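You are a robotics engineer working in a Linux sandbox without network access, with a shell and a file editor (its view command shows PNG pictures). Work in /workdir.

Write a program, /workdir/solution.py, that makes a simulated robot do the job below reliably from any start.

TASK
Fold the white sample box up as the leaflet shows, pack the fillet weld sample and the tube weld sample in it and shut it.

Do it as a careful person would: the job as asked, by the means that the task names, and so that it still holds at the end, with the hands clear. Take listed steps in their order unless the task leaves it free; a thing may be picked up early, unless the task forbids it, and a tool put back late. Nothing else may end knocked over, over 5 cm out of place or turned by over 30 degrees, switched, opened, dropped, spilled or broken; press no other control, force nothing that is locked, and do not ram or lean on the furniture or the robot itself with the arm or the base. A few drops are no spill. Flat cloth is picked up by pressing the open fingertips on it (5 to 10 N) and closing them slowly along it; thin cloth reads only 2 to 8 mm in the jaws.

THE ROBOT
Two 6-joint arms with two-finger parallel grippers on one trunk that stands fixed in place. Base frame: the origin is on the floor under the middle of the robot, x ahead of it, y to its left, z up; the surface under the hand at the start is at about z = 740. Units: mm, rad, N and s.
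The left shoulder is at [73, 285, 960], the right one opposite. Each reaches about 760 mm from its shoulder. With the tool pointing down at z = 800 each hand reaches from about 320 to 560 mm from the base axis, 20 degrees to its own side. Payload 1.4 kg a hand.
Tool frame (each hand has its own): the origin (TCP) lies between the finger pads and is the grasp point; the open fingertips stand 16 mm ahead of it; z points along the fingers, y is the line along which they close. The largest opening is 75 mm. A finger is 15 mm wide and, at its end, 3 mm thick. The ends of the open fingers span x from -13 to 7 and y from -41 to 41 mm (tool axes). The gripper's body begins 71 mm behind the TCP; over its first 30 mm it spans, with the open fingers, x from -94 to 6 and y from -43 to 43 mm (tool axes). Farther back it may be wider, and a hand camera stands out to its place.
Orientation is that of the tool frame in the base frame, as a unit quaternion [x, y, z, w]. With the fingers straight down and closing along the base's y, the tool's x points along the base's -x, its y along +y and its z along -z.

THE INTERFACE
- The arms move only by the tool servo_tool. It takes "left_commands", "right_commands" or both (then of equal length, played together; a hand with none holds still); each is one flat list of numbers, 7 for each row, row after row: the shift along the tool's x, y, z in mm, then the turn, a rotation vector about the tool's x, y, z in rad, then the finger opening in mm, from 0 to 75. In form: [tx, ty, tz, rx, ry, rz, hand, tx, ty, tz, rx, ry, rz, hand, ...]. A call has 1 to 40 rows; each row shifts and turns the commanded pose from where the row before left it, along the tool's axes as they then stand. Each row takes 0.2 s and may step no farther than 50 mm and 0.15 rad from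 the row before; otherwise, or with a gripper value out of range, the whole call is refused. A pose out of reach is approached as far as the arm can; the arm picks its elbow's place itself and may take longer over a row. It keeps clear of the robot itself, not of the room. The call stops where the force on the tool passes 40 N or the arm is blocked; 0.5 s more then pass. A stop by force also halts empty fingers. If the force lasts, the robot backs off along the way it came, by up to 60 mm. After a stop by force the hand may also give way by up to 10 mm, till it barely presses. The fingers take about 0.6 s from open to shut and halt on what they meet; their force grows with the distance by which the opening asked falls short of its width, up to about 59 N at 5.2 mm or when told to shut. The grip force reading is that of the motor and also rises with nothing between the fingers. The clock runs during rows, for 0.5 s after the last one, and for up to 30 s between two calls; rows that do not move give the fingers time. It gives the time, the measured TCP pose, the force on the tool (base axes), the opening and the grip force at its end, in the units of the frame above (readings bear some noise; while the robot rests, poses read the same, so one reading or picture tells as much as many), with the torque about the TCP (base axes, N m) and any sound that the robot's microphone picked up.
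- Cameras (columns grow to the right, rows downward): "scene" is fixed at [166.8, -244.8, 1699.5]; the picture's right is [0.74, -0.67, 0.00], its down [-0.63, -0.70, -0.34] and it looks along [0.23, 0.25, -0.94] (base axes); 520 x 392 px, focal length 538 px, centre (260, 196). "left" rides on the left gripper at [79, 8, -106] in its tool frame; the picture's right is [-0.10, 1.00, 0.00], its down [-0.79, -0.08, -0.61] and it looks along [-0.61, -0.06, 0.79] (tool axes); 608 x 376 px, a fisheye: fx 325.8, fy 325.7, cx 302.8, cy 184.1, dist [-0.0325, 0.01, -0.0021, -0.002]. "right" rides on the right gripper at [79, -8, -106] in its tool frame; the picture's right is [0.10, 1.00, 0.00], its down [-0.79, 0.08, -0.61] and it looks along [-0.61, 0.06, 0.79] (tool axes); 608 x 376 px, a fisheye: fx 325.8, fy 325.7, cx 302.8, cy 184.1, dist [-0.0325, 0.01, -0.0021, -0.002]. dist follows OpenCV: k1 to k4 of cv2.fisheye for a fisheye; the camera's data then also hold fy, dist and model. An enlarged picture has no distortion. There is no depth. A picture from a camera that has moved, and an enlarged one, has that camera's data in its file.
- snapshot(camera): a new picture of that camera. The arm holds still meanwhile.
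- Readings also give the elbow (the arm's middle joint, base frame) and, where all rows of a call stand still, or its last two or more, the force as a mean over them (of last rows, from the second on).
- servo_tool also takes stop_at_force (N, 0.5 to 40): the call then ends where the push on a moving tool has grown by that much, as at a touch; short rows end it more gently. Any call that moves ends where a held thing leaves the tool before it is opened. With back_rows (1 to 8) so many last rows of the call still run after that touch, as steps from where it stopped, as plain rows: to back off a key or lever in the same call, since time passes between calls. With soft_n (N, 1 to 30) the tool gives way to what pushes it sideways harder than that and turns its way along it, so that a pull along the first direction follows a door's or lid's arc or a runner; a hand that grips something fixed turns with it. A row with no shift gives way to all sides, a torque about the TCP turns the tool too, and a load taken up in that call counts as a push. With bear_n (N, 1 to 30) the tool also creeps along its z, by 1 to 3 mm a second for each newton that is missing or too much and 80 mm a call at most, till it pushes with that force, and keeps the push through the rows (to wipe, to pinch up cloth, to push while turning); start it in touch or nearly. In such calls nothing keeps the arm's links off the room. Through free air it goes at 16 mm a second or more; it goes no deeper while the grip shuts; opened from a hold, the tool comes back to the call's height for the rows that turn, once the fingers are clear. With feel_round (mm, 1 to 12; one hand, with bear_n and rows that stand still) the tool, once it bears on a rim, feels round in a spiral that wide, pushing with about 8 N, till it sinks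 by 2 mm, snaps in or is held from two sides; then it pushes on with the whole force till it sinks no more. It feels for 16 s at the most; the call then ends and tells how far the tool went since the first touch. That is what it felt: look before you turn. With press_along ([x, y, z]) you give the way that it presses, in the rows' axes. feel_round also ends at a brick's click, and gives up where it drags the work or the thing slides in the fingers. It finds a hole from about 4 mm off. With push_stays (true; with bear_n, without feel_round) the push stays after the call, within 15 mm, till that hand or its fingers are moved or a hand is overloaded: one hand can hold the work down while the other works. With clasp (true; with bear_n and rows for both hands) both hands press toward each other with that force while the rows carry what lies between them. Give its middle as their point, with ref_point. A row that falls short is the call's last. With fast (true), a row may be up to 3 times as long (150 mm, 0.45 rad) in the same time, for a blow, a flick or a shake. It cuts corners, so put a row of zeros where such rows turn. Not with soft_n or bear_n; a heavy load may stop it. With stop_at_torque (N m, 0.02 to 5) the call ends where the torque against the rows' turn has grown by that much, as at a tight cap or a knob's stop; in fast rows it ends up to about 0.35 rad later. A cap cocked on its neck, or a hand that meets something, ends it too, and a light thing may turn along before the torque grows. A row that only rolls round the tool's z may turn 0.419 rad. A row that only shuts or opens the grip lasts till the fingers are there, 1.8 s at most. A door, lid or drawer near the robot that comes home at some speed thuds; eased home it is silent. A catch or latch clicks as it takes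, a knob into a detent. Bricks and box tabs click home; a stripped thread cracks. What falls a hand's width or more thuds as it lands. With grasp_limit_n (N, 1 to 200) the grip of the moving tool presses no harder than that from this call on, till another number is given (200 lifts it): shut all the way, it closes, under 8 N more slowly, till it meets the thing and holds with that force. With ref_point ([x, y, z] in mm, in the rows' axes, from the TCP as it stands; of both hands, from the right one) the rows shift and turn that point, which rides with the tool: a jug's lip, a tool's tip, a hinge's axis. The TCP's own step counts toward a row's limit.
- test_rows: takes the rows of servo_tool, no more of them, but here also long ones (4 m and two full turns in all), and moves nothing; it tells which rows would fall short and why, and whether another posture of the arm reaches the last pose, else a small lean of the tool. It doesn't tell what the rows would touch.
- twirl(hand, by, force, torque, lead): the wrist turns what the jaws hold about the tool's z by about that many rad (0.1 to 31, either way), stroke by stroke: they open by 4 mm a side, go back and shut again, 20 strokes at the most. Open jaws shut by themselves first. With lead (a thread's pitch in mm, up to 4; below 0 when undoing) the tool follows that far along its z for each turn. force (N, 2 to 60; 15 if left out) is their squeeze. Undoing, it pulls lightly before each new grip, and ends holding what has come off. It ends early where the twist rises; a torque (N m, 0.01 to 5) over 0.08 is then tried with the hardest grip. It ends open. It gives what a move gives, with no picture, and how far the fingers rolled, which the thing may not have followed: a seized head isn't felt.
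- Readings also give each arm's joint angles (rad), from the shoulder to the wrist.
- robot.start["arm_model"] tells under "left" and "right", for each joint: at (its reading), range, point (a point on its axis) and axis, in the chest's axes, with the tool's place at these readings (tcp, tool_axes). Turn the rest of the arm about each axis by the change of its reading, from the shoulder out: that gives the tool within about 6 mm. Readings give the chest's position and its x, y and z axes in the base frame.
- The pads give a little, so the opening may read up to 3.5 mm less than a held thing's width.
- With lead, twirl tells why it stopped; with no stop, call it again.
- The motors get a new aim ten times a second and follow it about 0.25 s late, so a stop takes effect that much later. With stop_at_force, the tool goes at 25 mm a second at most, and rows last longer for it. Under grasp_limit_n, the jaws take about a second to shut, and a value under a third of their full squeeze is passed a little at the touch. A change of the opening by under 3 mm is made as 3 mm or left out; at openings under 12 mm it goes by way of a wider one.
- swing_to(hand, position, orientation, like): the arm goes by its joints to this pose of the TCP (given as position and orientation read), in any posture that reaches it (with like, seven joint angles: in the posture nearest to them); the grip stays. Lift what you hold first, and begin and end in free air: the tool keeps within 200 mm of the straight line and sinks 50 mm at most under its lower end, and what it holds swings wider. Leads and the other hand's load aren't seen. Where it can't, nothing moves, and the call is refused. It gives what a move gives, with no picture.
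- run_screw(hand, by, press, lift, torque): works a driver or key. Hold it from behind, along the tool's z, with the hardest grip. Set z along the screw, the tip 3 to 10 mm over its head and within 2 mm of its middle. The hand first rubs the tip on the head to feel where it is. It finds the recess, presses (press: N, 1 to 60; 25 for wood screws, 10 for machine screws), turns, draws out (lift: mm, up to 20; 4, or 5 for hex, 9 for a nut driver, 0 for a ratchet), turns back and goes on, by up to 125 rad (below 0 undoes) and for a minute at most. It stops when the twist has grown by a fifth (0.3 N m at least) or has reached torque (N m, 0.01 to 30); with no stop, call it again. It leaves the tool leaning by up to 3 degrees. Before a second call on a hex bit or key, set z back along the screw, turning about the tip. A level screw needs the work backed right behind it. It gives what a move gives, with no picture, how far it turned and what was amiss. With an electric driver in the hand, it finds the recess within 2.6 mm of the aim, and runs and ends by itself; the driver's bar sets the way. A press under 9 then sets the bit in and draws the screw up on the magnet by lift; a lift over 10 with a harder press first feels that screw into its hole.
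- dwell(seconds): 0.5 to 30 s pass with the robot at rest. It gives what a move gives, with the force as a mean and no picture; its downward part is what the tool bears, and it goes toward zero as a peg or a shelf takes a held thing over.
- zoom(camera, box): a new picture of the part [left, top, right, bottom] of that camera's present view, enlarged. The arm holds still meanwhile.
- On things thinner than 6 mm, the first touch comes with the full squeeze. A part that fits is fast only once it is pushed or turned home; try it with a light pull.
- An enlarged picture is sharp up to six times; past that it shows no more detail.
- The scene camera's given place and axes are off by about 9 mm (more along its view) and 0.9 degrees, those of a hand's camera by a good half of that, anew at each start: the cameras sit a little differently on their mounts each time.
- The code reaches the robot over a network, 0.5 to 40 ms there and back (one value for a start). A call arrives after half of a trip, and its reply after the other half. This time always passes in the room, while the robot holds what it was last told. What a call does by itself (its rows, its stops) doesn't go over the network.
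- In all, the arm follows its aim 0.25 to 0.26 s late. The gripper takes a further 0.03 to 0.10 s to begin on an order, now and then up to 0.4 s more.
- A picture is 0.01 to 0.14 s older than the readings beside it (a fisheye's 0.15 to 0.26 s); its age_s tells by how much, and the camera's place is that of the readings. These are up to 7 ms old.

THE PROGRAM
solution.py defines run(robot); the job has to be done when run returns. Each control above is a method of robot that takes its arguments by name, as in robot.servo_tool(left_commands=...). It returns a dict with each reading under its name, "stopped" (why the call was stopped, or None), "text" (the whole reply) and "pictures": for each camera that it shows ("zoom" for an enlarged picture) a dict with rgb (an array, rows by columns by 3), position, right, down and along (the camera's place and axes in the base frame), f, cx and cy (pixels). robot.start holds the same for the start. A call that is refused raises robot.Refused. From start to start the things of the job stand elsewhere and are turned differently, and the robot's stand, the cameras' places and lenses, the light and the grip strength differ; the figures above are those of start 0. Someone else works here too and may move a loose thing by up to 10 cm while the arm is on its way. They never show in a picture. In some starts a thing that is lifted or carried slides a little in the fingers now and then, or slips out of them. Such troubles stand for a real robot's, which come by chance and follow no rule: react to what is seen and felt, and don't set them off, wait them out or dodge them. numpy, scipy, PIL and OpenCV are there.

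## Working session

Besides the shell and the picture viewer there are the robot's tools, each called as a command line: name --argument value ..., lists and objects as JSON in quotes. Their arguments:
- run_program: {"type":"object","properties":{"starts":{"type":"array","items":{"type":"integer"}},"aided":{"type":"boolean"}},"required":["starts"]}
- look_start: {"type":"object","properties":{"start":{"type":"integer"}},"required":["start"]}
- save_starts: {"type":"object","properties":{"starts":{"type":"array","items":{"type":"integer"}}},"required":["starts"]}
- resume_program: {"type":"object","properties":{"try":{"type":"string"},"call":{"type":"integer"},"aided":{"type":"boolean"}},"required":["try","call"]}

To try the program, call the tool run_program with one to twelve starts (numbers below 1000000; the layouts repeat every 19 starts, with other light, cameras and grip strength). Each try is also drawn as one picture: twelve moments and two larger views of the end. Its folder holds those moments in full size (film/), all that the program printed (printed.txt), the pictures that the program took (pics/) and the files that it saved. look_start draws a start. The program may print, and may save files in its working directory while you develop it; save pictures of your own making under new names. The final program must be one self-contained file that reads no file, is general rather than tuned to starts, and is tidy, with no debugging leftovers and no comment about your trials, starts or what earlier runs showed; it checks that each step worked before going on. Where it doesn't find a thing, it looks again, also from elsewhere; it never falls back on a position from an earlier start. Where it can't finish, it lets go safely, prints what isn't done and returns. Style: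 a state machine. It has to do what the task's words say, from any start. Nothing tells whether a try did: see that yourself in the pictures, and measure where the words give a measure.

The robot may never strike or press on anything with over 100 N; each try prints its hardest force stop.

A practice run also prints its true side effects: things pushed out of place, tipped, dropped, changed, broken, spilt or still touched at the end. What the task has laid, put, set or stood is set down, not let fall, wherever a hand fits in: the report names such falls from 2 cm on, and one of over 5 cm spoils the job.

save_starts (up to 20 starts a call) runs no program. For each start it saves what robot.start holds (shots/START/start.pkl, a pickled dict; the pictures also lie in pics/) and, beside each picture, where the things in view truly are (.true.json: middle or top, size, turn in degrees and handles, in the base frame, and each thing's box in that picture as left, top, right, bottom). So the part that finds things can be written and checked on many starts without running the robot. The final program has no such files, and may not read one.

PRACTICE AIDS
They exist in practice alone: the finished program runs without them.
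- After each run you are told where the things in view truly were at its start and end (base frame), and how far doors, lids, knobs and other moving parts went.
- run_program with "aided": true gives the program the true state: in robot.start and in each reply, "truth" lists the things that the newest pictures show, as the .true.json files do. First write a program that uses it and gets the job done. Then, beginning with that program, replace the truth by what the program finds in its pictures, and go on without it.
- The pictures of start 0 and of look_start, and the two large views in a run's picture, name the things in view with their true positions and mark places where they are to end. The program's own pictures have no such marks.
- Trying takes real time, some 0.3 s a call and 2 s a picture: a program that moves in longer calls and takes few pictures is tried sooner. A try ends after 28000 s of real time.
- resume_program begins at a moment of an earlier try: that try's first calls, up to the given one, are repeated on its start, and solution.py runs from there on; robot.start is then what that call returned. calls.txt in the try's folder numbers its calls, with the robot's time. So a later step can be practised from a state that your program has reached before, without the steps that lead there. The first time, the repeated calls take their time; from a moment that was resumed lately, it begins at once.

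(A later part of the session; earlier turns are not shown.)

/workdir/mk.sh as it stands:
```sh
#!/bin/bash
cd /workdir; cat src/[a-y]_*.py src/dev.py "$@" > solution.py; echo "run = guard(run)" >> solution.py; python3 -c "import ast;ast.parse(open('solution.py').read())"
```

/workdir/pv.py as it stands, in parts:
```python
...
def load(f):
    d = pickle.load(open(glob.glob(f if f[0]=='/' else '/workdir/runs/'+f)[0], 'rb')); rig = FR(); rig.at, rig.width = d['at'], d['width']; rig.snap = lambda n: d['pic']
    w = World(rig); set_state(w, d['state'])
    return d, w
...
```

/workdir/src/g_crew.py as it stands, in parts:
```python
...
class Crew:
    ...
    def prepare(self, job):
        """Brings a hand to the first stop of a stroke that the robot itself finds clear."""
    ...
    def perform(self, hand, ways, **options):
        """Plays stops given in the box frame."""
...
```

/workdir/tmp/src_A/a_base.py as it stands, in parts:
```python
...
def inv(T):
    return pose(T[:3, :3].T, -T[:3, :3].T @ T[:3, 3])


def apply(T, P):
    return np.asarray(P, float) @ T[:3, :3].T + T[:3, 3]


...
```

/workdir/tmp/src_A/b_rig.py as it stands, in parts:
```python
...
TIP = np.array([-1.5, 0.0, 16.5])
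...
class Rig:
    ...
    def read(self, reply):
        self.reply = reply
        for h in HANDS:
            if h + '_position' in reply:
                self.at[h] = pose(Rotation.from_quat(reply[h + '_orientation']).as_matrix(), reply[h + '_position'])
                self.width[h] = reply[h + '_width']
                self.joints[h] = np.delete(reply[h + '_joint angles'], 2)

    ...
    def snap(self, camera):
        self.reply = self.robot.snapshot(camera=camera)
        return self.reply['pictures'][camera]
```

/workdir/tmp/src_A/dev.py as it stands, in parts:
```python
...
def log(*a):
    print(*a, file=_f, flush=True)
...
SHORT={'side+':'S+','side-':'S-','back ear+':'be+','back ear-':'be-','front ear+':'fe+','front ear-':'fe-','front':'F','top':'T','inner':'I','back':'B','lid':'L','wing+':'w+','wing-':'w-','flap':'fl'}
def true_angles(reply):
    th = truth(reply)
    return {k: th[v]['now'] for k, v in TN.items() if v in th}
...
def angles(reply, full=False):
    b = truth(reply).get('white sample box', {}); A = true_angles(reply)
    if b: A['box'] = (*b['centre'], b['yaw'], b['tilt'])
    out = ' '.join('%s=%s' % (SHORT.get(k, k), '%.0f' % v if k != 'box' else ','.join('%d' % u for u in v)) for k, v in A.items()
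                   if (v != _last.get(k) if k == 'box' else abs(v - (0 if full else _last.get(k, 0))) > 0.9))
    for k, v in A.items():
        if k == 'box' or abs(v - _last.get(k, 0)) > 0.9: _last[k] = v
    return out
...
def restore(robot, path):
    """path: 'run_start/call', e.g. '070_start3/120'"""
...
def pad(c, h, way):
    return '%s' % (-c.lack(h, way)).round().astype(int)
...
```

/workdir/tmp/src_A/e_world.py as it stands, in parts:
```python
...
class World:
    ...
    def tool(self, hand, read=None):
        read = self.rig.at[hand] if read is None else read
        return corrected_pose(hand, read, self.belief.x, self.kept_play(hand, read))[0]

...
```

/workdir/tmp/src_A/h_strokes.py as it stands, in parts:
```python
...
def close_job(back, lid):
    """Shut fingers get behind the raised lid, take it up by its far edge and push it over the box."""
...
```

View /workdir/runs/152_start112/film.png

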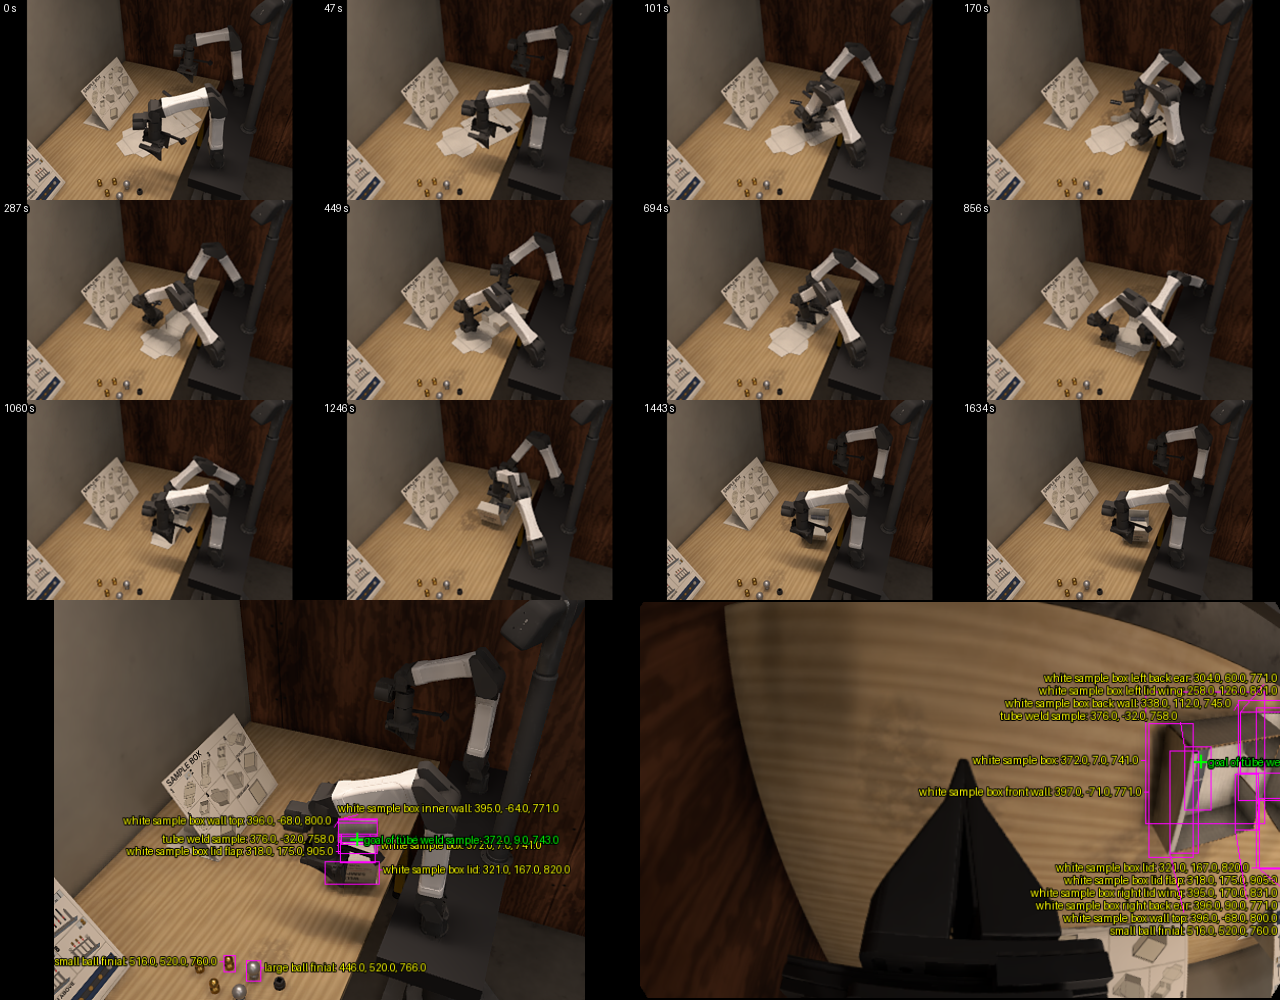

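```bash
cd /workdir && for d in runs/152_start* runs/148_start* runs/136_start* runs/135_start*; do f=$d/log.txt; echo "$(basename $d) $(awk '/^STATE.* raise_lid/{p=1} p&&/^  = /{print; exit}' $f | cut -c1-40) $(awk '/^STATE.* shut_lid/{p=1} p&&/^ job/{print $3,$4,$5,$6,$7,$8; exit}' $f) || $(awk '/^STATE.* shut_lid/{p=1} p&&/^   \. /{print; exit}' $f | sed 's/w 0 miss.*felt//; s/box=.*//; s/   \. . tip//')"; done | cut -c1-190; sed -n '/^def tuck/,/^def shut/p' src/j_steps.py; grep -n 'def on_lid' -A14 src/h_strokes.py;  grep -n 'def raise_job' -A22 src/h_strokes.py; grep -n 'def lid_job' -A8 src/h_strokes.py
```

```text
152_start103   = L=9 | est B=11 l z[ 2 -7 -7] x[-10 ||  [ -4.1   5.9 130.5]  [ 1 -1 -1] | F=90 B=90 L=50 
152_start112   = L=18 | est L=19 l z[ 0 -7 -7] x[-10 ||  [  0.4  -1.2 117.7]  [0 1 0] | be+=165 T=91 I=89 L=101 w+=110 w-=106 
152_start113   = L=10 | est B=5 L=12 l z[ 0 -7 -7] x[-10 ||  [ -0.9   5.7 126.4]  [ 0  0 -1] | B=90 L=49
152_start114   = L=7 fl=74 | est L=9 l z[ 0 -7 -7] x[-10 ||  [ -4.9   8.4 125.8]  [0 1 1] | fe-=91 F=90 B=90 L=50
152_start115   = L=10 | est B=5 L=12 l z[ 0 -7 -7] x[-10 ||  [  4.7   5.  133.6]  [ 0 -2 -3] | B=90 L=44
152_start116   = L=8 box=397,-137,741,1,0 | est B=5 L l z[ 0 -7 -7] x[-10 ||  [ -0.9   5.3 130.2]  [ 0 -1 -2] | B=90 L=48
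152_start117   = L=11 | est B=5 L=13 l z[ 0 -7 -7] x[-10 ||  [ -1.4   3.3 132.4]  [ 0  0 -1] | B=90 L=47
152_start118   = L=8 | est B=6 L=11 l z[ 0 -7 -7] x[-10 ||  [ -1.4   3.6 135.3]  [ 0  0 -2] | B=90 L=46
152_start119   = L=10 | est B=5 L=13 l z[ 0 -7 -7] x[-10 ||  [ -2.2   3.3 128. ]  [0 1 0] | B=90 L=50
152_start120   = L=14 | est B=4 L=14 l z[ 2 -7 -7] x[-10 ||  [ -2.2   3.3 129.5]  [ 0  0 -1] | B=90 L=49
152_start121   || 
152_start122   = L=5 | est B=10 L=5 l z[ 0 -7 -7] x[-10 ||  [ -0.2   5.1 135.6]  [ 0  0 -2] | B=90 L=44
148_start100   = L=6 | est B=4 L=12 l z[ 0 -7 -7] x[-10 ||  [ -2.4   4.6 132.6]  [ 0  0 -2] | B=90 L=47 
148_start101   = L=-1 | est B=10 l z[ 0 -7 -7] x[-10 ||  [ -0.6   4.4 130.4]  [ 0  0 -2] | B=90 L=47 
148_start92   = L=8 | est B=7 L=10 l z[ 0 -7 -7] x[-10 ||  [ -1.5   2.8 130.6]  [ 0  0 -1] | B=90 L=48 
148_start93   = L=4 | est B=11 L=3 l z[ 0 -7 -7] x[-10 ||  [  0.4   5.5 132.4]  [ 0 -1 -2] | B=90 L=45
148_start94   =  | est L=5 l z[ 0 -7 -7] x[-10 ||  [ -1.9   4.2 133.1]  [ 0 -1 -2] | B=90 L=45
148_start95   = L=7 | est B=2 L=15 l z[ 2 -7 -7] x[-10 ||  [ -2.4   4.6 131.4]  [0 1 0] | B=90 L=47
148_start96   = L=6 | est B=3 L=14 l z[ 0 -7 -7] x[-10 ||  [ -0.2   4.3 134.3]  [ 0  0 -2] | B=90 L=44
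148_start97   = B=7 L=8 box=429,-146,741,2,0 | est B l z[ 0 -7 -7] x[-10 ||  [ -1.9   5.9 129.4]  [ 0 -1 -2] | B=90 L=47
148_start98   = L=10 | est B=5 L=12 l z[ 0 -7 -7] x[-10 ||  [ -1.3   6.8 130.6]  [ 0 -1 -2] | B=90 L=46
148_start99   = L=5 | est B=10 l z[ 0 -7 -7] x[-10 ||  [ -2.5   6.2 129. ]  [ 0  0 -2] | B=90 L=50
136_start82   = L=4 | est B=8 L=7 l z[ 0 -7 -7] x[-10 ||  [ -0.5   4.7 131.8]  [ 0  0 -1] | B=90 L=47
136_start83   = L=6 | est B=5 L=12 l z[ 0 -7 -7] x[-10 ||  [ -3.7   7.3 126.6]  [ 0 -1 -2] | B=90 L=49
136_start84   = B=5 L=11 | est B=3 L=14 l z[ 0 -7 -7] x[-10 ||  [  1.8   4.4 130.2]  [ 0 -1 -1] | B=90 L=48
136_start85   = B=7 L=9 | est B=7 L=9 l z[ 0 -7 -7] x[-10 ||  [ -1.2   5.4 129.7]  [ 0  0 -1] | B=90 L=46
136_start86   = L=-0 | est B=9 L=3 l z[ 0 -7 -7] x[-10 ||  [ -1.4   5.3 131. ]  [ 0  0 -1] | B=90 L=47
136_start87   = L=9 | est B=7 L=10 l z[ 0 -7 -7] x[-10 ||  [ -2.5   5.  135.3]  [ 0 -1 -2] | B=90 L=46
136_start88   = B=5 L=12 | est B=4 L=14 l z[ 0 -7 -7] x[-10 ||  [ -3.7   6.1 119.3]  [0 2 1] | B=90 L=52
136_start89   = L=10 | est B=5 L=13 l z[ 0 -7 -7] x[-10 ||  [  0.3   6.  129.6]  [ 0 -1 -2] | B=90 L=49
136_start90   = L=11 fl=73 | est B=3 L=14 l z[ 2 -6 -8] x[-10 ||  [ -1.6   2.8 131.6]  [ 0 -1 -1] | S-=90 fe+=94 fe-=99 B=90 L=48
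136_start91   = B=8 L=7 | est B=7 L=10 l z[ 0 -7 -7] x[-10 ||  [ -2.3   4.6 134. ]  [ 0 -1 -2] | B=90 L=46 
135_start72   = L=12 | est B=3 L=14 l z[ 0 -7 -7] x[-10 ||  [ -1.5   4.3 127.8]  [ 0  0 -1] | F=90 B=90 L=48 
135_start73   = L=-1 | est B=9 L=3 l z[ 0 -7 -7] x[-10 ||  [  1.9   4.  132.1]  [ 0 -1 -2] | B=90 L=48
135_start74   = B=8 L=8 | est B=7 L=9 l z[ 0 -7 -7] x[-10 ||  [ -2.4   5.1 130.6]  [ 0  0 -1] | B=90 L=47 
135_start75   = L=7 | est B=9 L=6 l z[ 0 -7 -7] x[-10 ||  [ -2.8   4.6 128.8]  [ 0  1 -1] | B=90 L=49
135_start76   = B=9 L=6 | est B=4 L=14 l z[ 2 -7 -7] x[-10 ||  [  0.4   3.9 132.3]  [ 0 -1 -1] | B=90 L=48
135_start77   = B=7 L=8 | est L=18 l z[ 0 -7 -7] x[-10 ||  [ -3.    3.9 125.2]  [0 3 2] | B=90 L=50
135_start78   = S+=89 L=10 | est B=4 L=13 l z[ 0 -7 -7] x[-10 ||  [ -2.1   4.3 129.9]  [ 0  0 -1] | B=90 L=48
135_start79   = L=3 | est B=10 L=3 l z[ 0 -7 -7] x[-10 ||  [ -1.2   6.  134.7]  [ 1 -2 -2] | B=90 L=45
135_start80   = L=8 | est B=6 L=11 l z[ 0 -7 -7] x[-10 ||  [ -4.2   5.3 129.7]  [ 0  0 -1] | B=90 L=48
135_start81   = L=15 | est L=16 l z[ 0 -7 -7] x[-10 ||  [ -2.7   3.4 120.7]  [0 1 0] | fe+=90 B=89 L=54 
def tuck(crew, hand, down, hold, force):
    """Lowers the lid while the hand that held the rim bends the flap in; True if the flap's edge has passed the rim."""
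    crew.guide(hand, down[:1], within=4)
    crew.perform(hold.hand, [tucking(hold, -82, 108, 1.0), tucking(hold, -68, 98, 2.5), tucking(hold, -61, 90, force)], rest=3)
    for way, (y, z) in zip(down[1:], ((-61, 79), (-63, 70), (-69, 69))):
        crew.together({hand: way, hold.hand: tucking(hold, y, z, force, 4)})
    inside = crew.lack(hand, down[-1])[2] > -9
    if not inside:
        crew.perform(hand, down[:1])
    crew.perform(hold.hand, [tucking(hold, -95, 76), tucking(hold, -112, 90, pace=10), tucking(hold, -112, 114, pace=12)])
    return inside


def shut(crew, job):
270:def on_lid(total, reach, above=0.0):
271-    """A point that rides on the lid, which has turned this far in all: first with the back wall, then on its own."""
272-    T = panel_poses({'back': min(total, 90), 'lid': max(total - 90, 0)})['lid']
273-    return apply(T, [0, 139.8 + reach, above]), T[:3, :3]
274-
275-
276-def on_rim():
277-    return pressing([(x, -78.5, abs(x) / 30) for x in (0, 25, -25)], RIM_PUSH, RIM, HOLD_TURNS[:, 1, 2] > 0.45)
278-
279-
280-def lid_job(strokes, sweep):
281-    rim = on_rim()
282-    rim.later = [(0, -38, 58), (0, -30, 30)]
283-    return Job(strokes, rim, LID_PANELS, sweep)
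284-
286:def raise_job(top=50.0):
287-    """Shut fingertips take the lid's far end up by friction, so far that it stays off the table."""
288-    strokes = []
289-    for hand, R, _, cost in grips(CROSSWISE, ((40, 0.0), (30, 0.5)), both_ways((8, 1.5))):
290-        def way(total, reach, above=0.0, inward=0.0, upward=0.0, pace=6.0):
291-            place, axes = on_lid(total, reach, above)
292-            return Way(finger_at(place, R), 0.0, axes @ [0, -inward, upward], pace)
293-
294-        near = [way(0, 198, 70), way(0, 190, 14, pace=15), way(0, 167, 8, pace=8)]
295-        edge = [way(0, 164, 0, 0, -4), way(0, 164, 0, 0, -1), way(0, 156, 0, 2.8, -0.7)]
296-        walk = [way(0, 156, 0, 3.8, -0.5), way(2, 156, 0, 3.8, 0.5), way(5, 156, 0, 3.8, 1.0)]
297-        up = [way(a, 156, 0, 3.8, 1.0, 8) for a in np.linspace(12, top, 4)]
298-        back = [way(top - 14, 156, 0, 1.5, 0, 12), way(top - 28, 156, pace=12), way(top - 30, 180, pace=12),
299-                way(top - 18, 195, pace=20)]
300-        strokes.append(Stroke(hand, cost, near, edge, walk, walk[-1:], up, [], back))
301-    return lid_job(strokes, [{'back': top}])
302-
303-
304-def lid_corner(angles):
305-    return apply(panel_poses(angles)['lid'], [0, 293, 0])
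306-
307-
308-def close_job(back, lid):
280:def lid_job(strokes, sweep):
281-    rim = on_rim()
282-    rim.later = [(0, -38, 58), (0, -30, 30)]
283-    return Job(strokes, rim, LID_PANELS, sweep)
284-
285-
286-def raise_job(top=50.0):
287-    """Shut fingertips take the lid's far end up by friction, so far that it stays off the table."""
288-    strokes = []
```

```bash
cd /workdir && sed -n 100,118p runs/152_start121/log.txt | cut -c1-150; python3 - <<'E'
import pickle,glob,numpy as np
last=None
for f in sorted(glob.glob('runs/152_start121/d*.pkl')):
    d=pickle.load(open(f,'rb')); L=[(k,T[:2,3].round().astype(int).tolist(),round(s,2)) for k,T,s in d['state']['loose']]
    t={k[:4]:v['centre'][:2] for k,v in d['truth'].items() if 'weld sample' in k}
    if L!=last: print(f[-14:-4],L,t)
    last=L
E
grep -n 'def rest_after' -A4 src/*.py; grep -n "wing" src/c_model.py
```

```text
  look 238 l 0.90/200 err [1 5 0] 
 job 239 l z[  0  -2 -10] x[ 0 10 -2] hold [  30 -170] z[  0   0 -10] 
  look 247 l 0.88/217 err [2 5 1] 
  look   spot  fil/tub [ 2 -4] -4 | loose 2
  = S-=83 be-=94 | est S-=84 be-=96
STATE 247 t423 cpu70 turn_ear front ear+
  look 255 l 0.98/131 err [3 5 0] 
  look 260 r 0.66/205 err [6 5 1] 
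 job 261 r z[ -2   2 -10] x[ 6 -8 -3] hold [ 30 180] z[  0   0 -10] 
  look 264 r 0.87/205 err [5 3 0] 
  look   spot  fil/fil [8 6] 4 | loose 2
  = S+=85 fe+=58 | est fe+=59
STATE 264 t459 cpu73 squash_ear front ear+
  look 267 r 0.60/210 err [4 4 0] 
 job 268 r z[  0   2 -10] x[  0 -10  -2] hold [ 30 180] z[  0   0 -10] 
  look 276 r 0.64/199 err [5 3 0] 
  look   spot  fil/fil [8 8] 1 tub/tub [8 9] 2 | loose 3
  = S+=84 fe+=93 | est fe+=95
STATE 276 t480 cpu74 turn_ear front ear-
d005_scene [] {'fill': [502.0, -119.0], 'tube': [623.0, -99.0]}
/d008_left [(0, [634, -102], 0.86)] {'fill': [502.0, -119.0], 'tube': [623.0, -99.0]}
/d011_left [(0, [634, -102], 0.86), (0, [492, -112], 0.75)] {'fill': [502.0, -119.0], 'tube': [623.0, -99.0]}
/d017_left [(1, [609, -93], 0.9), (0, [490, -116], 0.8)] {'fill': [502.0, -119.0], 'tube': [623.0, -99.0]}
d023_right [(0, [614, -114], 0.9), (0, [490, -116], 0.8)] {'fill': [502.0, -119.0], 'tube': [623.0, -99.0]}
d029_right [(1, [618, -92], 0.9), (0, [502, -113], 0.82)] {'fill': [502.0, -119.0], 'tube': [623.0, -99.0]}
d032_right [(1, [620, -92], 0.9), (0, [501, -111], 0.85)] {'fill': [502.0, -119.0], 'tube': [623.0, -99.0]}
d038_right [(0, [627, -107], 0.9), (0, [501, -111], 0.85)] {'fill': [502.0, -119.0], 'tube': [623.0, -99.0]}
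d078_right [(1, [626, -90], 0.92), (0, [501, -111], 0.85)] {'fill': [502.0, -119.0], 'tube': [623.0, -99.0]}
/d104_left [(1, [625, -90], 0.92), (0, [501, -111], 0.85)] {'fill': [502.0, -119.0], 'tube': [623.0, -99.0]}
/d156_left [(1, [623, -86], 0.92), (0, [509, -111], 0.9)] {'fill': [502.0, -119.0], 'tube': [623.0, -99.0]}
/d195_left [(1, [629, -89], 0.92), (0, [509, -111], 0.9)] {'fill': [502.0, -119.0], 'tube': [623.0, -99.0]}
d233_right [(1, [621, -84], 0.92), (0, [509, -111], 0.9)] {'fill': [502.0, -119.0], 'tube': [623.0, -99.0]}
/d255_left [(0, [625, -103], 0.92), (0, [509, -111], 0.9)] {'fill': [502.0, -119.0], 'tube': [623.0, -99.0]}
/d282_left [(1, [631, -90], 0.92), (0, [509, -111], 0.9), (0, [490, -165], 0.83)] {'fill': [482.0, -173.0], 'tube': [623.0, -99.0]}
/d333_left [(1, [631, -90], 0.92), (0, [509, -111], 0.9), (0, [493, -161], 0.83)] {'fill': [482.0, -173.0], 'tube': [623.0, -99.0]}
/d384_left [(1, [634, -89], 0.92), (0, [509, -111], 0.9), (0, [493, -161], 0.83)] {'fill': [482.0, -173.0], 'tube': [623.0, -99.0]}
d459_right [(1, [633, -92], 0.93), (0, [509, -111], 0.9), (0, [493, -169], 0.83)] {'fill': [482.0, -173.0], 'tube': [623.0, -99.0]}
d462_right [(1, [630, -86], 0.93), (0, [509, -111], 0.9), (0, [493, -169], 0.83)] {'fill': [482.0, -173.0], 'tube': [623.0, -99.0]}
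d468_right [(1, [631, -90], 0.93), (0, [509, -111], 0.9), (0, [493, -169], 0.83)] {'fill': [482.0, -173.0], 'tube': [623.0, -99.0]}
d474_right [(1, [631, -89], 0.93), (0, [509, -111], 0.9), (0, [493, -169], 0.83)] {'fill': [482.0, -173.0], 'tube': [623.0, -99.0]}
d477_right [(1, [630, -90], 0.93), (0, [509, -111], 0.9), (0, [493, -169], 0.83)] {'fill': [482.0, -173.0], 'tube': [623.0, -99.0]}
d480_right [(1, [631, -89], 0.93), (0, [509, -111], 0.9), (0, [493, -169], 0.83)] {'fill': [482.0, -173.0], 'tube': [623.0, -99.0]}
d483_right [(1, [630, -90], 0.93), (0, [509, -111], 0.9), (0, [493, -169], 0.83)] {'fill': [482.0, -173.0], 'tube': [623.0, -99.0]}
d489_right [(1, [631, -90], 0.93), (0, [509, -111], 0.9), (0, [493, -169], 0.83)] {'fill': [482.0, -173.0], 'tube': [623.0, -99.0]}
src/h_strokes.py:137:def rest_after(angle):
src/h_strokes.py-138-    """Where a crease comes to rest after it was bent this far."""
src/h_strokes.py-139-    return max(0.57 * (angle - 12), 0.0)
src/h_strokes.py-140-
src/h_strokes.py-141-
39:    'wing+': ('lid', (72.0, 0), (0, -1), WING_SHAPE),
40:    'wing-': ('lid', (-72.0, 0), (0, 1), mirrored(WING_SHAPE)),
```

```bash
cd /workdir && cat > exp41.py <<'E'


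def run(robot):
    task, c, w, rig = restore(robot, '152_start112/633')
    rig.read(robot.start)
    stroke = c.prepare(close_job(w.angles['back'], w.angles['lid']))
    hand = stroke.hand
    for way in stroke.phases[0]:
        c.perform(hand, [way]); rig.snap('scene'); A = true_angles(rig.reply); rig.snap('right'); A.update(true_angles(rig.reply))
        log(apply(inv(w.box) @ w.tool(hand), TIP).round().astype(int), 'off', pad(c, hand, way), ' '.join('%s=%.0f' % (SHORT[k], A[k]) for k in ('back', 'lid', 'back ear+', 'back ear-', 'wing+', 'wing-', 'flap') if k in A))
E
./mk.sh exp41.py
```

```text
(no output)
```

resume_program --try "runs/152_start112" --call 633 --aided true

```text
start 112: the program ran to its end; ended at 1153 s after 43 calls; force stops 1, the hardest at 40 N; side effects: sample box front is still touched; sample box roll is still touched; picture: runs/153_start112/film.png
truly, at the start (base frame, mm): white sample box middle [407.0, 29.0, 741.0], turned -34.0 degrees; fillet weld sample middle [578.0, -155.0, 749.0], turned 5.0 degrees; white sample box inside top [408.0, 31.0, 743.0], turned -34.0 degrees; tube weld sample middle [533.0, -257.0, 751.0], turned -30.0 degrees; white sample box inner wall middle [309.0, -116.0, 741.0], turned to -0.0 degrees (shut 90.0, open 0.0); white sample box wall top middle [327.0, -89.0, 741.0], turned to -0.0 degrees (shut 90.0, open 0.0); white sample box right front ear middle [434.0, -119.0, 741.0], turned to -0.0 degrees (shut 90.0, open 0.0); large ball finial middle [446.0, 520.0, 766.0], turned -90.0 degrees; white sample box front wall middle [345.0, -63.0, 741.0], turned to -0.0 degrees (shut 90.0, open 0.0); large ball finial middle [446.0, 590.0, 766.0], turned -90.0 degrees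; white sample box left front ear middle [259.0, -1.0, 741.0], turned to -0.0 degrees (shut 90.0, open 0.0); white sample box left lid wing middle [451.0, 264.0, 741.0], turned to 0.0 degrees (shut 90.0, open 0.0); small ball finial middle [516.0, 520.0, 760.0], turned -90.0 degrees; white sample box right side middle [495.0, -30.0, 741.0], turned to -0.0 degrees (shut 90.0, open 0.0); white sample box left back ear middle [379.0, 178.0, 741.0], turned to 0.0 degrees (shut 90.0, open 0.0); small ball finial middle [516.0, 590.0, 760.0], turned -90.0 degrees
truly, at the end (base frame, mm): white sample box middle [391.0, -134.0, 741.0], turned -2.0 degrees; fillet weld sample middle [379.0, -162.0, 752.0], turned -2.0 degrees; white sample box inside top [391.0, -133.0, 743.0], turned -2.0 degrees; tube weld sample middle [384.0, -97.0, 754.0], turned -2.0 degrees; white sample box wall top middle [388.0, -212.0, 800.0], turned to 88.2 degrees (shut 90.0, open 0.0); white sample box front wall middle [388.0, -216.0, 771.0], turned to 90.4 degrees (shut 90.0, open 0.0); white sample box inner wall middle [388.0, -208.0, 771.0], turned to 91.1 degrees (shut 90.0, open 0.0); white sample box left front ear middle [341.0, -211.0, 771.0], turned to 90.0 degrees (shut 90.0, open 0.0); white sample box left back ear middle [346.0, -56.0, 771.0], turned to 92.5 degrees (shut 90.0, open 0.0); white sample box left side middle [314.0, -132.0, 771.0], turned to 89.3 degrees (shut 90.0, open 0.0); white sample box right back ear middle [440.0, -59.0, 770.0], turned to 92.5 degrees (shut 90.0, open 0.0); white sample box right side middle [467.0, -137.0, 771.0], turned to 91.3 degrees (shut 90.0, open 0.0); white sample box back wall middle [395.0, -24.0, 743.0], turned to 3.0 degrees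 (shut 90.0, open 0.0); white sample box left lid wing middle [325.0, 64.0, 805.0], turned to 90.1 degrees (shut 90.0, open 0.0); white sample box right lid wing middle [469.0, 60.0, 805.0], turned to 91.3 degrees (shut 90.0, open 0.0); white sample box lid middle [398.0, 71.0, 784.0], turned to 28.3 degrees (shut 90.0, open 0.0)
truly, parts that move: white sample box inner wall turns from 90 (shut) to 0 (open) degrees: -0 at the start, -0 to 113.6 on the way, 91.1 at the end; white sample box wall top turns from 90 (shut) to 0 (open) degrees: -0 at the start, -0.3 to 98.1 on the way, 88.2 at the end; white sample box right front ear turns from 90 (shut) to 0 (open) degrees: -0 at the start, -76 to 172 on the way, 90 at the end; white sample box front wall turns from 90 (shut) to 0 (open) degrees: -0 at the start, -0.2 to 90.5 on the way, 90.4 at the end; white sample box left front ear turns from 90 (shut) to 0 (open) degrees: -0 at the start, -40.9 to 172 on the way, 90 at the end; white sample box left lid wing turns from 90 (shut) to 0 (open) degrees: 0 at the start, 0 to 172 on the way, 90.1 at the end; white sample box right side turns from 90 (shut) to 0 (open) degrees: -0 at the start, -0 to 160.5 on the way, 91.3 at the end; white sample box left back ear turns from 90 (shut) to 0 (open) degrees: 0 at the start, -32.3 to 172 on the way, 92.5 at the end
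```

```bash
cd /workdir; cat runs/153_start112/log.txt | cut -c1-200; grep -n 'WING_SHAPE =' -A2 src/c_model.py; sed -n 20,45p src/c_model.py; sed -n '/^def grips/,/^def rest_after/p' src/h_strokes.py | head -30
```

```text
  look 636 l 0.71/182 err [3 2 1] T-4 I+3 
 job 637 l z[ 0 -7 -7] x[-10   0   0] hold [  0 -78] z[ 0  5 -8] 
[  1 322  74] off [ 1 -5 -8] L=18 be+=92 be-=92 w+=91 w-=90 fl=78
[  1 307  22] off [ 1 -2 -8] L=18 be+=92 be-=92 w+=91 w-=90 fl=78
[ -2 295  18] off [-2 -1 -9] L=18 be+=92 be-=92 w+=91 w-=90 fl=78
[  0 275  24] off [ 0 -4 -4] L=18 be+=92 be-=92 w+=91 w-=90 fl=78
[  1 265  55] off [ 1 -5 -4] B=2 L=25 be-=92 w+=91 w-=90 fl=78
[  1 241  97] off [ 1 -6 -6] B=8 L=34 be-=92 w+=91 w-=90 fl=78
[  1 208 135] off [ 1 -6 -5] B=14 L=45 be-=92 w+=91 w-=90 fl=78
[ -1 168 161] off [-1 -5 -6] B=23 L=54 be-=92 w+=91 w-=90 fl=78
[  0 120 178] off [ 0 -5 -5] L=72 be+=92 be-=92 w+=91 w-=90 fl=78
[ -1  66 173] off [-1 -9 -4] B=3 L=28 be+=92 be-=92 w+=91 w-=90
[ -2  40 159] off [-2 -7 -7] B=3 L=28 be+=92 be-=92 w+=91 w-=90
[ -3  19 138] off [ -3  -5 -10] B=3 L=28 be+=92 be-=92 w+=91 w-=90
[ -4   5 114] off [ -4  -2 -13] B=3 L=28 be+=92 be-=92 w+=91 w-=90
23:WING_SHAPE = [(72.0, 145.2), (82.0, 147.2), (92.0, 153.7), (102.0, 165.0), (112.0, 180.0), (122.3, 200.0), (122.3, 266.0),
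24-              (72.0, 285.5)]
25-# name: (parent, a point of the crease, its axis, the outline on the flat blank)

SIDE_SHAPE = [(76.5, -78.2), (135.0, -78.2), (135.0, 78.2), (76.5, 78.2)]
EAR_SHAPE = [(79.7, 78.2), (132.7, 78.2), (132.7, 118.0), (122.5, 137.4), (79.7, 137.4)]
WING_SHAPE = [(72.0, 145.2), (82.0, 147.2), (92.0, 153.7), (102.0, 165.0), (112.0, 180.0), (122.3, 200.0), (122.3, 266.0),
              (72.0, 285.5)]
# name: (parent, a point of the crease, its axis, the outline on the flat blank)
PANELS = {
    'base': (None, None, None, whole([(76.5, -81.5), (76.5, 81.5)])),
    'side+': ('base', (76.5, 0), (0, -1), SIDE_SHAPE),
    'side-': ('base', (-76.5, 0), (0, 1), mirrored(SIDE_SHAPE)),
    'back ear+': ('side+', (0, 78.2), (1, 0), EAR_SHAPE),
    'back ear-': ('side-', (0, 78.2), (1, 0), mirrored(EAR_SHAPE)),
    'front ear+': ('side+', (0, -78.2), (-1, 0), flipped(EAR_SHAPE)),
    'front ear-': ('side-', (0, -78.2), (-1, 0), flipped(mirrored(EAR_SHAPE))),
    'front': ('base', (0, -81.5), (-1, 0), whole([(78.0, -139.8), (78.0, -81.5)])),
    'top': ('front', (0, -139.8), (-1, 0), whole([(74.0, -146.5), (74.0, -139.8)])),
    'inner': ('top', (0, -146.5), (-1, 0), whole([(71.0, -202.0), (74.0, -146.5)])),
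    'back': ('base', (0, 81.5), (1, 0), whole([(76.5, 81.5), (76.5, 139.8)])),
    'lid': ('back', (0, 139.8), (1, 0), whole([(72.0, 139.8), (72.0, 293.0)])),
    'wing+': ('lid', (72.0, 0), (0, -1), WING_SHAPE),
    'wing-': ('lid', (-72.0, 0), (0, 1), mirrored(WING_SHAPE)),
    'flap': ('lid', (0, 293.0), (1, 0), whole([(67.0, 293.0), (55.5, 341.5)])),
}


def panel_poses(angles):
def grips(out, leans=((0, 0.0),), slants=((0, 0.0),)):
    """Hands and orientations that close along out: hand, R, the finger on that side, cost.

    With a lean the fingertips lead against out; with a slant they lead sideways."""
    across = cross(out, UP)
    for hand in HANDS:
        for finger in (1, -1):
            for lean, lean_cost in leans:
                for slant, slant_cost in slants:
                    yield hand, about(across, -lean) @ about(out, slant) @ aim(-UP, finger * out), finger, lean_cost + slant_cost


def both_ways(*pairs):
    return [(0, 0.0)] + [(s * value, cost) for value, cost in pairs for s in (1, -1)]


def edge_squeeze(length):
    """The push on a flap's edge at which friction takes it up against its crease."""
    return max(4.5, 1.65 * CREASE_MOMENT / length)


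class Flap:
    """Panels that turn about a crease on the table and are bent as far as top.

    Places to take their edge are (along the crease, from the crease to the edge, cost); spots to hold the box are (x, y, cost).
    Where other card is in the flap's way, these forces press it down at the top."""

    def __init__(self, crease, top, places, spots, forces=()):
        point, axis = PANELS[crease][1:3]
        self.crease, self.top, self.places, self.spots, self.forces = crease, top, places, spots, forces
```

```bash
cd /workdir && ls src && wc -l src/*.py && cat mk.sh && cat exp40.py exp41.py && md5sum tmp/final_candidate_A.py
```

```text
a_base.py
b_rig.py
c_model.py
d_fit.py
dev.py
e_table.py
e_world.py
f_plan.py
g_crew.py
h_strokes.py
i_pack.py
j_steps.py
k_task.py
l_run.py
   145 src/a_base.py
   189 src/b_rig.py
    91 src/c_model.py
   241 src/d_fit.py
   205 src/dev.py
   136 src/e_table.py
   404 src/e_world.py
   134 src/f_plan.py
   657 src/g_crew.py
   340 src/h_strokes.py
   158 src/i_pack.py
   114 src/j_steps.py
   294 src/k_task.py
    10 src/l_run.py
  3118 total
#!/bin/bash
cd /workdir; cat src/[a-y]_*.py src/dev.py "$@" > solution.py; echo "run = guard(run)" >> solution.py; python3 -c "import ast;ast.parse(open('solution.py').read())"


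def run(robot):
    task, c, w, rig = restore(robot, '150_start103/236')
    rig.read(robot.start); task.tries.clear()
    why = task.run()
    c.retire()
    log('END t%d cpu%d' % (rig.robot.t, _time.process_time()), why, angles(rig.reply, True))


def run(robot):
    task, c, w, rig = restore(robot, '152_start112/633')
    rig.read(robot.start)
    stroke = c.prepare(close_job(w.angles['back'], w.angles['lid']))
    hand = stroke.hand
    for way in stroke.phases[0]:
        c.perform(hand, [way]); rig.snap('scene'); A = true_angles(rig.reply); rig.snap('right'); A.update(true_angles(rig.reply))
        log(apply(inv(w.box) @ w.tool(hand), TIP).round().astype(int), 'off', pad(c, hand, way), ' '.join('%s=%.0f' % (SHORT[k], A[k]) for k in ('back', 'lid', 'back ear+', 'back ear-', 'wing+', 'wing-', 'flap') if k in A))
360980b95dd300f9049253ae5695ff23  tmp/final_candidate_A.py
```

```bash
cd /workdir && cat src/k_task.py
```

```text
# ---- The job.

MOST_TRIES = collections.defaultdict(lambda: 8, survey=7, inspect=150, fold=12, pack=14)
MOST_MISHAPS = 5  # In a row.


class Task:
    """The state machine: each state is a method, and the next one follows from what was last seen."""

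    def __init__(self, crew):
        self.crew, self.world, self.rig = crew, crew.world, crew.rig
        self.tries, self.put_off = collections.Counter(), set()
        self.clicked, self.locked, self.checked, self.failed_carries, self.in_the_way = False, False, False, 0, []

    def next_state(self):
        if not self.world.found:
            return self.survey,
        if self.clicked:
            return self.check_front,
        if self.world.unclear:
            return self.inspect,
        due = self.due()
        return next((state for state in due if state not in self.put_off), (self.survey,)) if due else None

    def due(self):
        """The states that could come next, in the leaflet's order."""
        world, angles = self.world, self.world.angles
        turned = angles['back'] + angles['lid']
        if turned > 172:
            return [] if self.checked else [(self.check_lid,)]
        if turned > 30:
            return [(self.spread, side) for side in self.in_the_way] + [(self.shut_lid,)]
        if sides := self.sides_due():
            return sides
        ears = self.ears_due()
        if not self.locked:
            return ears + self.front_due() * all(state[1] in BACK_EARS for state in ears)
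        if len(world.packed) < len(KINDS):
            return ears + [(self.pack,) if world.loose else (self.survey,)]
        return ears + self.flaps_due() or [(self.raise_lid,) if lid_corner(angles)[2] < 22 else (self.shut_lid,)]

    def sides_due(self):
        angles, states = self.world.angles, []
        for side in SIDES:
            bare = max(angles[ear] for ear in side.panels[1:]) < 20
            if angles[side.crease] < (88 - 2 * self.tries[self.fold_side, side] if bare else 65):
                states.append((self.fold_side, side))
        return states

    def ears_due(self):
        angles, states = self.world.angles, []
        for ear in BACK_EARS + FRONT_EARS * (not self.locked):
            if angles[ear.name] < 42:
                states.append((self.turn_ear, ear))
            elif angles[ear.name] < 87 - self.tries[self.squash_ear, ear]:
                states.append((self.squash_ear, ear))
        return states

    def front_due(self):
        angles = self.world.angles
        if angles['front'] < 15:
            return [(self.fold, FRONT)]
        return [(self.nudge, side) for side in SIDES if angles[side.crease] < 85
                and self.tries[self.nudge, side] <= self.tries[self.roll_front,]] + [(self.roll_front,)]

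    def flaps_due(self):
        """A wing passes its side wall by little more than a millimetre, so it has to stand square."""
        angles, states = self.world.angles, []
        for wing in WINGS:
            if angles[wing.crease] < 75:
                states.append((self.fold, wing))
            elif angles[wing.crease] < 89.2 - 0.8 * self.tries[self.square, wing] and not self.tries[self.raise_lid,]:
                states.append((self.square, wing))
        if angles[TUCK.crease] < 60 - 2 * self.tries[self.fold, TUCK]:
            states.append((self.fold, TUCK))
        return states

    def survey(self):
        """Looks the table over with the fixed camera and with both hands, and the box from near by."""
        crew, world = self.crew, self.world
        crew.release()
        if self.tries[self.survey,] > 1 and not world.found:
            world.nudged(60.0, 20.0)
        for hand in HANDS:
            crew.withdraw(hand)
        self.glance('scene')
        for hand in HANDS:
            for T in LOOKOUTS[hand]:
                rows = crew.route(hand, T, 75.0)[1]
                if rows:
                    crew.follow(hand, rows)
                    self.glance(hand)
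            if world.found:
                any(crew.looks(hand, here=False))
            self.glance('scene')
            crew.withdraw(hand)
        world.table.wall_in(np.array([ROOT * [1, SIDE[hand], 1] for hand in HANDS] + [T[:3, 3] for T in STANDBY.values()]))

    def glance(self, camera):
        self.world.look(camera)
        if self.world.found:
            self.world.spot(camera, survey=True)

    def inspect(self):
        self.crew.inspect(self.crew.worker)
        if self.world.loose:
            self.world.spot(self.crew.worker)

    def fold(self, flap):
        start = self.world.angles[flap.crease]
        if math.radians(start) * flap.places[0][1] < 12:
            done = lift(self.crew, flap.lift_job())
        else:
            done = push(self.crew, flap.push_job(start))
        self.world.expect(flap.crease, rest_after(flap.top) if done else start, 30.0)
        if flap is FRONT:
            for crease in ('top', 'inner'):
                self.world.bent(crease, 2.0)
        elif flap.crease in LID_PANELS:  # The other hand has pressed the lid flat.
            for crease in LID_PANELS[:2]:
                self.world.expect(crease, 0.0, 0.3 + abs(self.world.angles[crease]) / 2)
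        return done

    def fold_side(self, side):
        if self.fold(side):
            for ear in side.panels[1:]:
                self.world.expect(ear, -25.0, 20.0)

    def square(self, wing):
        self.fold(wing)

    def spread(self, side):
        self.in_the_way.remove(side)
        play(self.crew, side.spread_job())
        self.world.bent(side.crease, 1.0)

    def nudge(self, side):
        play(self.crew, side.nudge_job(self.world.angles[side.crease]))
        self.world.bent(side.crease, 4.0)

    def turn_ear(self, ear):
        play(self.crew, ear.turn_job(self.world.angles))
        self.world.expect(ear.name, 60.0, 30.0)
        self.world.bent(ear.wall, 3.0)

    def squash_ear(self, ear):
        squash(self.crew, ear.squash_job(self.world.angles))
        self.world.expect(ear.name, 90.0, 30.0)
        self.world.bent(ear.wall, 3.0)

    def roll_front(self):
        crew, angles = self.crew, self.world.angles
        stroke = crew.prepare(roll_job(angles['front'], angles['top'] + angles['inner']))
        try:
            roll(crew, stroke)
        finally:
            self.clicked, crew.worked = self.rig.clicks >= TABS, []
            self.expect_front(self.clicked)

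    def check_front(self):
        """Tabs that have clicked may spring out once the box is let go: two looks have to agree on whether the wall leans out."""
        crew, world, leans = self.crew, self.world, []
        crew.release()
        belief = world.belief
        for _ in crew.looks(crew.worker, apply(world.box, FRONT.place(0, SPRUNG[0], 45)), here=False):
            world.belief = belief  # A fit would slide the whole box to suit a wall that leans.
            leans.append(world.sticks_out(crew.worker, dict(zip(ROLL, SPRUNG))))
            if 2 in (leans.count(True), leans.count(False)):
                break
        self.clicked, self.locked = False, leans.count(True) <= leans.count(False)
        self.expect_front(self.locked)

    def expect_front(self, locked):
        for crease, angle in zip(ROLL, LOCKED if locked else SPRUNG):
            self.world.expect(crease, angle, 1.5 if locked else 30.0)
        for side in SIDES:
            self.world.expect(side.crease, *(89.5, 0.5) if locked else (None, 4.0))

    def pack(self):
        crew, world = self.crew, self.world
        crew.release()
        thing = min(world.loose[:len(KINDS) - len(world.packed)], key=lambda thing: KINDS.index(thing.kind))
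        if world.in_box(thing):
            return self.stow(thing)
        plan = plan_carry(crew, thing)
        if (not plan or self.failed_carries > 1) and (place := packing_place(crew, thing)) is not None:
            self.failed_carries = 0
            crew.shunt(place)
        elif plan:
            self.fetch(thing, plan)
        else:
            raise NoRoom(f'no hand can pack the {thing.kind.name}')

    def stow(self, thing):
        """Makes sure of a sample that has slipped from the fingers into the box, and slides it clear of the walls."""
        crew, world = self.crew, self.world
        seen = sight(crew, crew.nearer_hand(), thing)
        world.loose = [other for other in world.loose if not world.in_box(other)]
        if seen and world.in_box(seen) and not world.counted(seen):
            inside = seen.moved(inv(world.box))
            if np.linalg.norm(crowding(inside)) < 1 or self.tries[self.pack,] == MOST_TRIES['pack']:
                world.packed.append(inside)
            else:
                play(crew, slide_job(inside))
                crew.release()
                seek(crew, crew.worker, world.box[:3, 3])

    def fetch(self, thing, plan):
        crew, world, hand = self.crew, self.world, plan.hand
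        crew.withdraw(OTHER[hand])
        crew.travel(hand, hovering(thing.T @ plan.pick, SIGHT_HEIGHT), PICK_OPENING)
        there, seen = self.rig.goal[hand], sight(crew, hand, thing)
        if seen and np.linalg.norm(Sample(thing.kind, seen.T).points() - thing.points(), axis=1).max() > 25:
            return
        world.loose = [other for other in world.loose if other.distance(seen or thing) > 1]
        if seen is None:
            return
        if self.rig.goal[hand] is not there:
            crew.travel(hand, hovering(seen.T @ plan.pick, SIGHT_HEIGHT), PICK_OPENING)
        self.failed_carries += 1
        if carry(crew, seen, plan):
            self.failed_carries = 0
            world.packed.append(Sample(seen.kind, plan.berth))
            lying = sight(crew, hand, world.packed[-1].moved(world.box))
            if lying and lying.distance(world.packed[-1].moved(world.box)) < 40:
                world.packed[-1].T = inv(world.box) @ lying.T
        else:
            seek(crew, hand, world.tool(hand)[:3, 3] * [1, 1, 0] + TABLE * UP)

    def raise_lid(self):
        lift(self.crew, raise_job())
        for crease in ('back', 'lid'):
            self.world.expect(crease, 5.0, 30.0)

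    def shut_lid(self):
        crew, world = self.crew, self.world
        world.gaping, flap = False, world.angles['flap']
        inside = shut(crew, close_job(world.angles['back'], world.angles['lid']))
        self.in_the_way = [] if inside else list(SIDES)
        for crease in LID_PANELS[2:]:
            world.expect(crease, 88.0 if inside else world.angles[crease], 1.5)
        world.nudged(10.0, 3.0)
        for crease in ('back', 'lid'):
            world.expect(crease, 90.0 if inside else 50.0, 100.0)
        for hand in (crew.worker, OTHER[crew.worker]):
            crew.withdraw(hand)
        world.look('scene')
        self.inspect()
        if world.angles['back'] + world.angles['lid'] < 140:
            world.expect('flap', flap, 10.0)

    def check_lid(self):
        """Looks down on the box from two places: an open one has much the same outline, but shows the samples."""
        crew, world, clear = self.crew, self.world, 0
        crew.worker = crew.nearer_hand()
        for fits in crew.looks(crew.worker, apply(world.box, RIM * UP), here=False):
            if any(world.in_box(thing) for thing in world.spot(crew.worker)):
                world.gaping = True
                for crease in ('back', 'lid'):
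                    world.expect(crease, 20.0, 100.0)
                break
            if (clear := clear + fits) == 2:
                break
        self.checked = clear > 0 and not world.gaping and world.angles['back'] + world.angles['lid'] > 172

    def undone(self):
        parts = (('folding the box', self.locked), ('packing the samples', len(self.world.packed) == len(KINDS)),
                 ('shutting the lid', self.checked))
        return [part for part, done in parts if not done]

    def run(self):
        """Goes from state to state; returns what kept it from finishing, or None."""
        mishaps = []
        while state := self.next_state():
            action, *things = state
            name = action.__name__
            self.tries[state] += 1
            if self.tries[state] > MOST_TRIES[name] or len(mishaps) > MOST_MISHAPS:
                return f'{name.replace("_", " ")} failed' + ''.join(f' ({mishap})' for mishap in mishaps[-1:])
            try:
                action(*things)
                self.crew.worked = []
                if name != 'inspect':
                    mishaps, self.put_off = [], set()
            except NoRoom as trouble:
                mishaps.append(trouble)
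                self.tries[state] -= 1
                self.put_off.add(state)
            except Exception as trouble:  # A move was stopped or refused, or could not be worked out.
                mishaps.append(trouble)
                self.crew.back_off()
        return None
```

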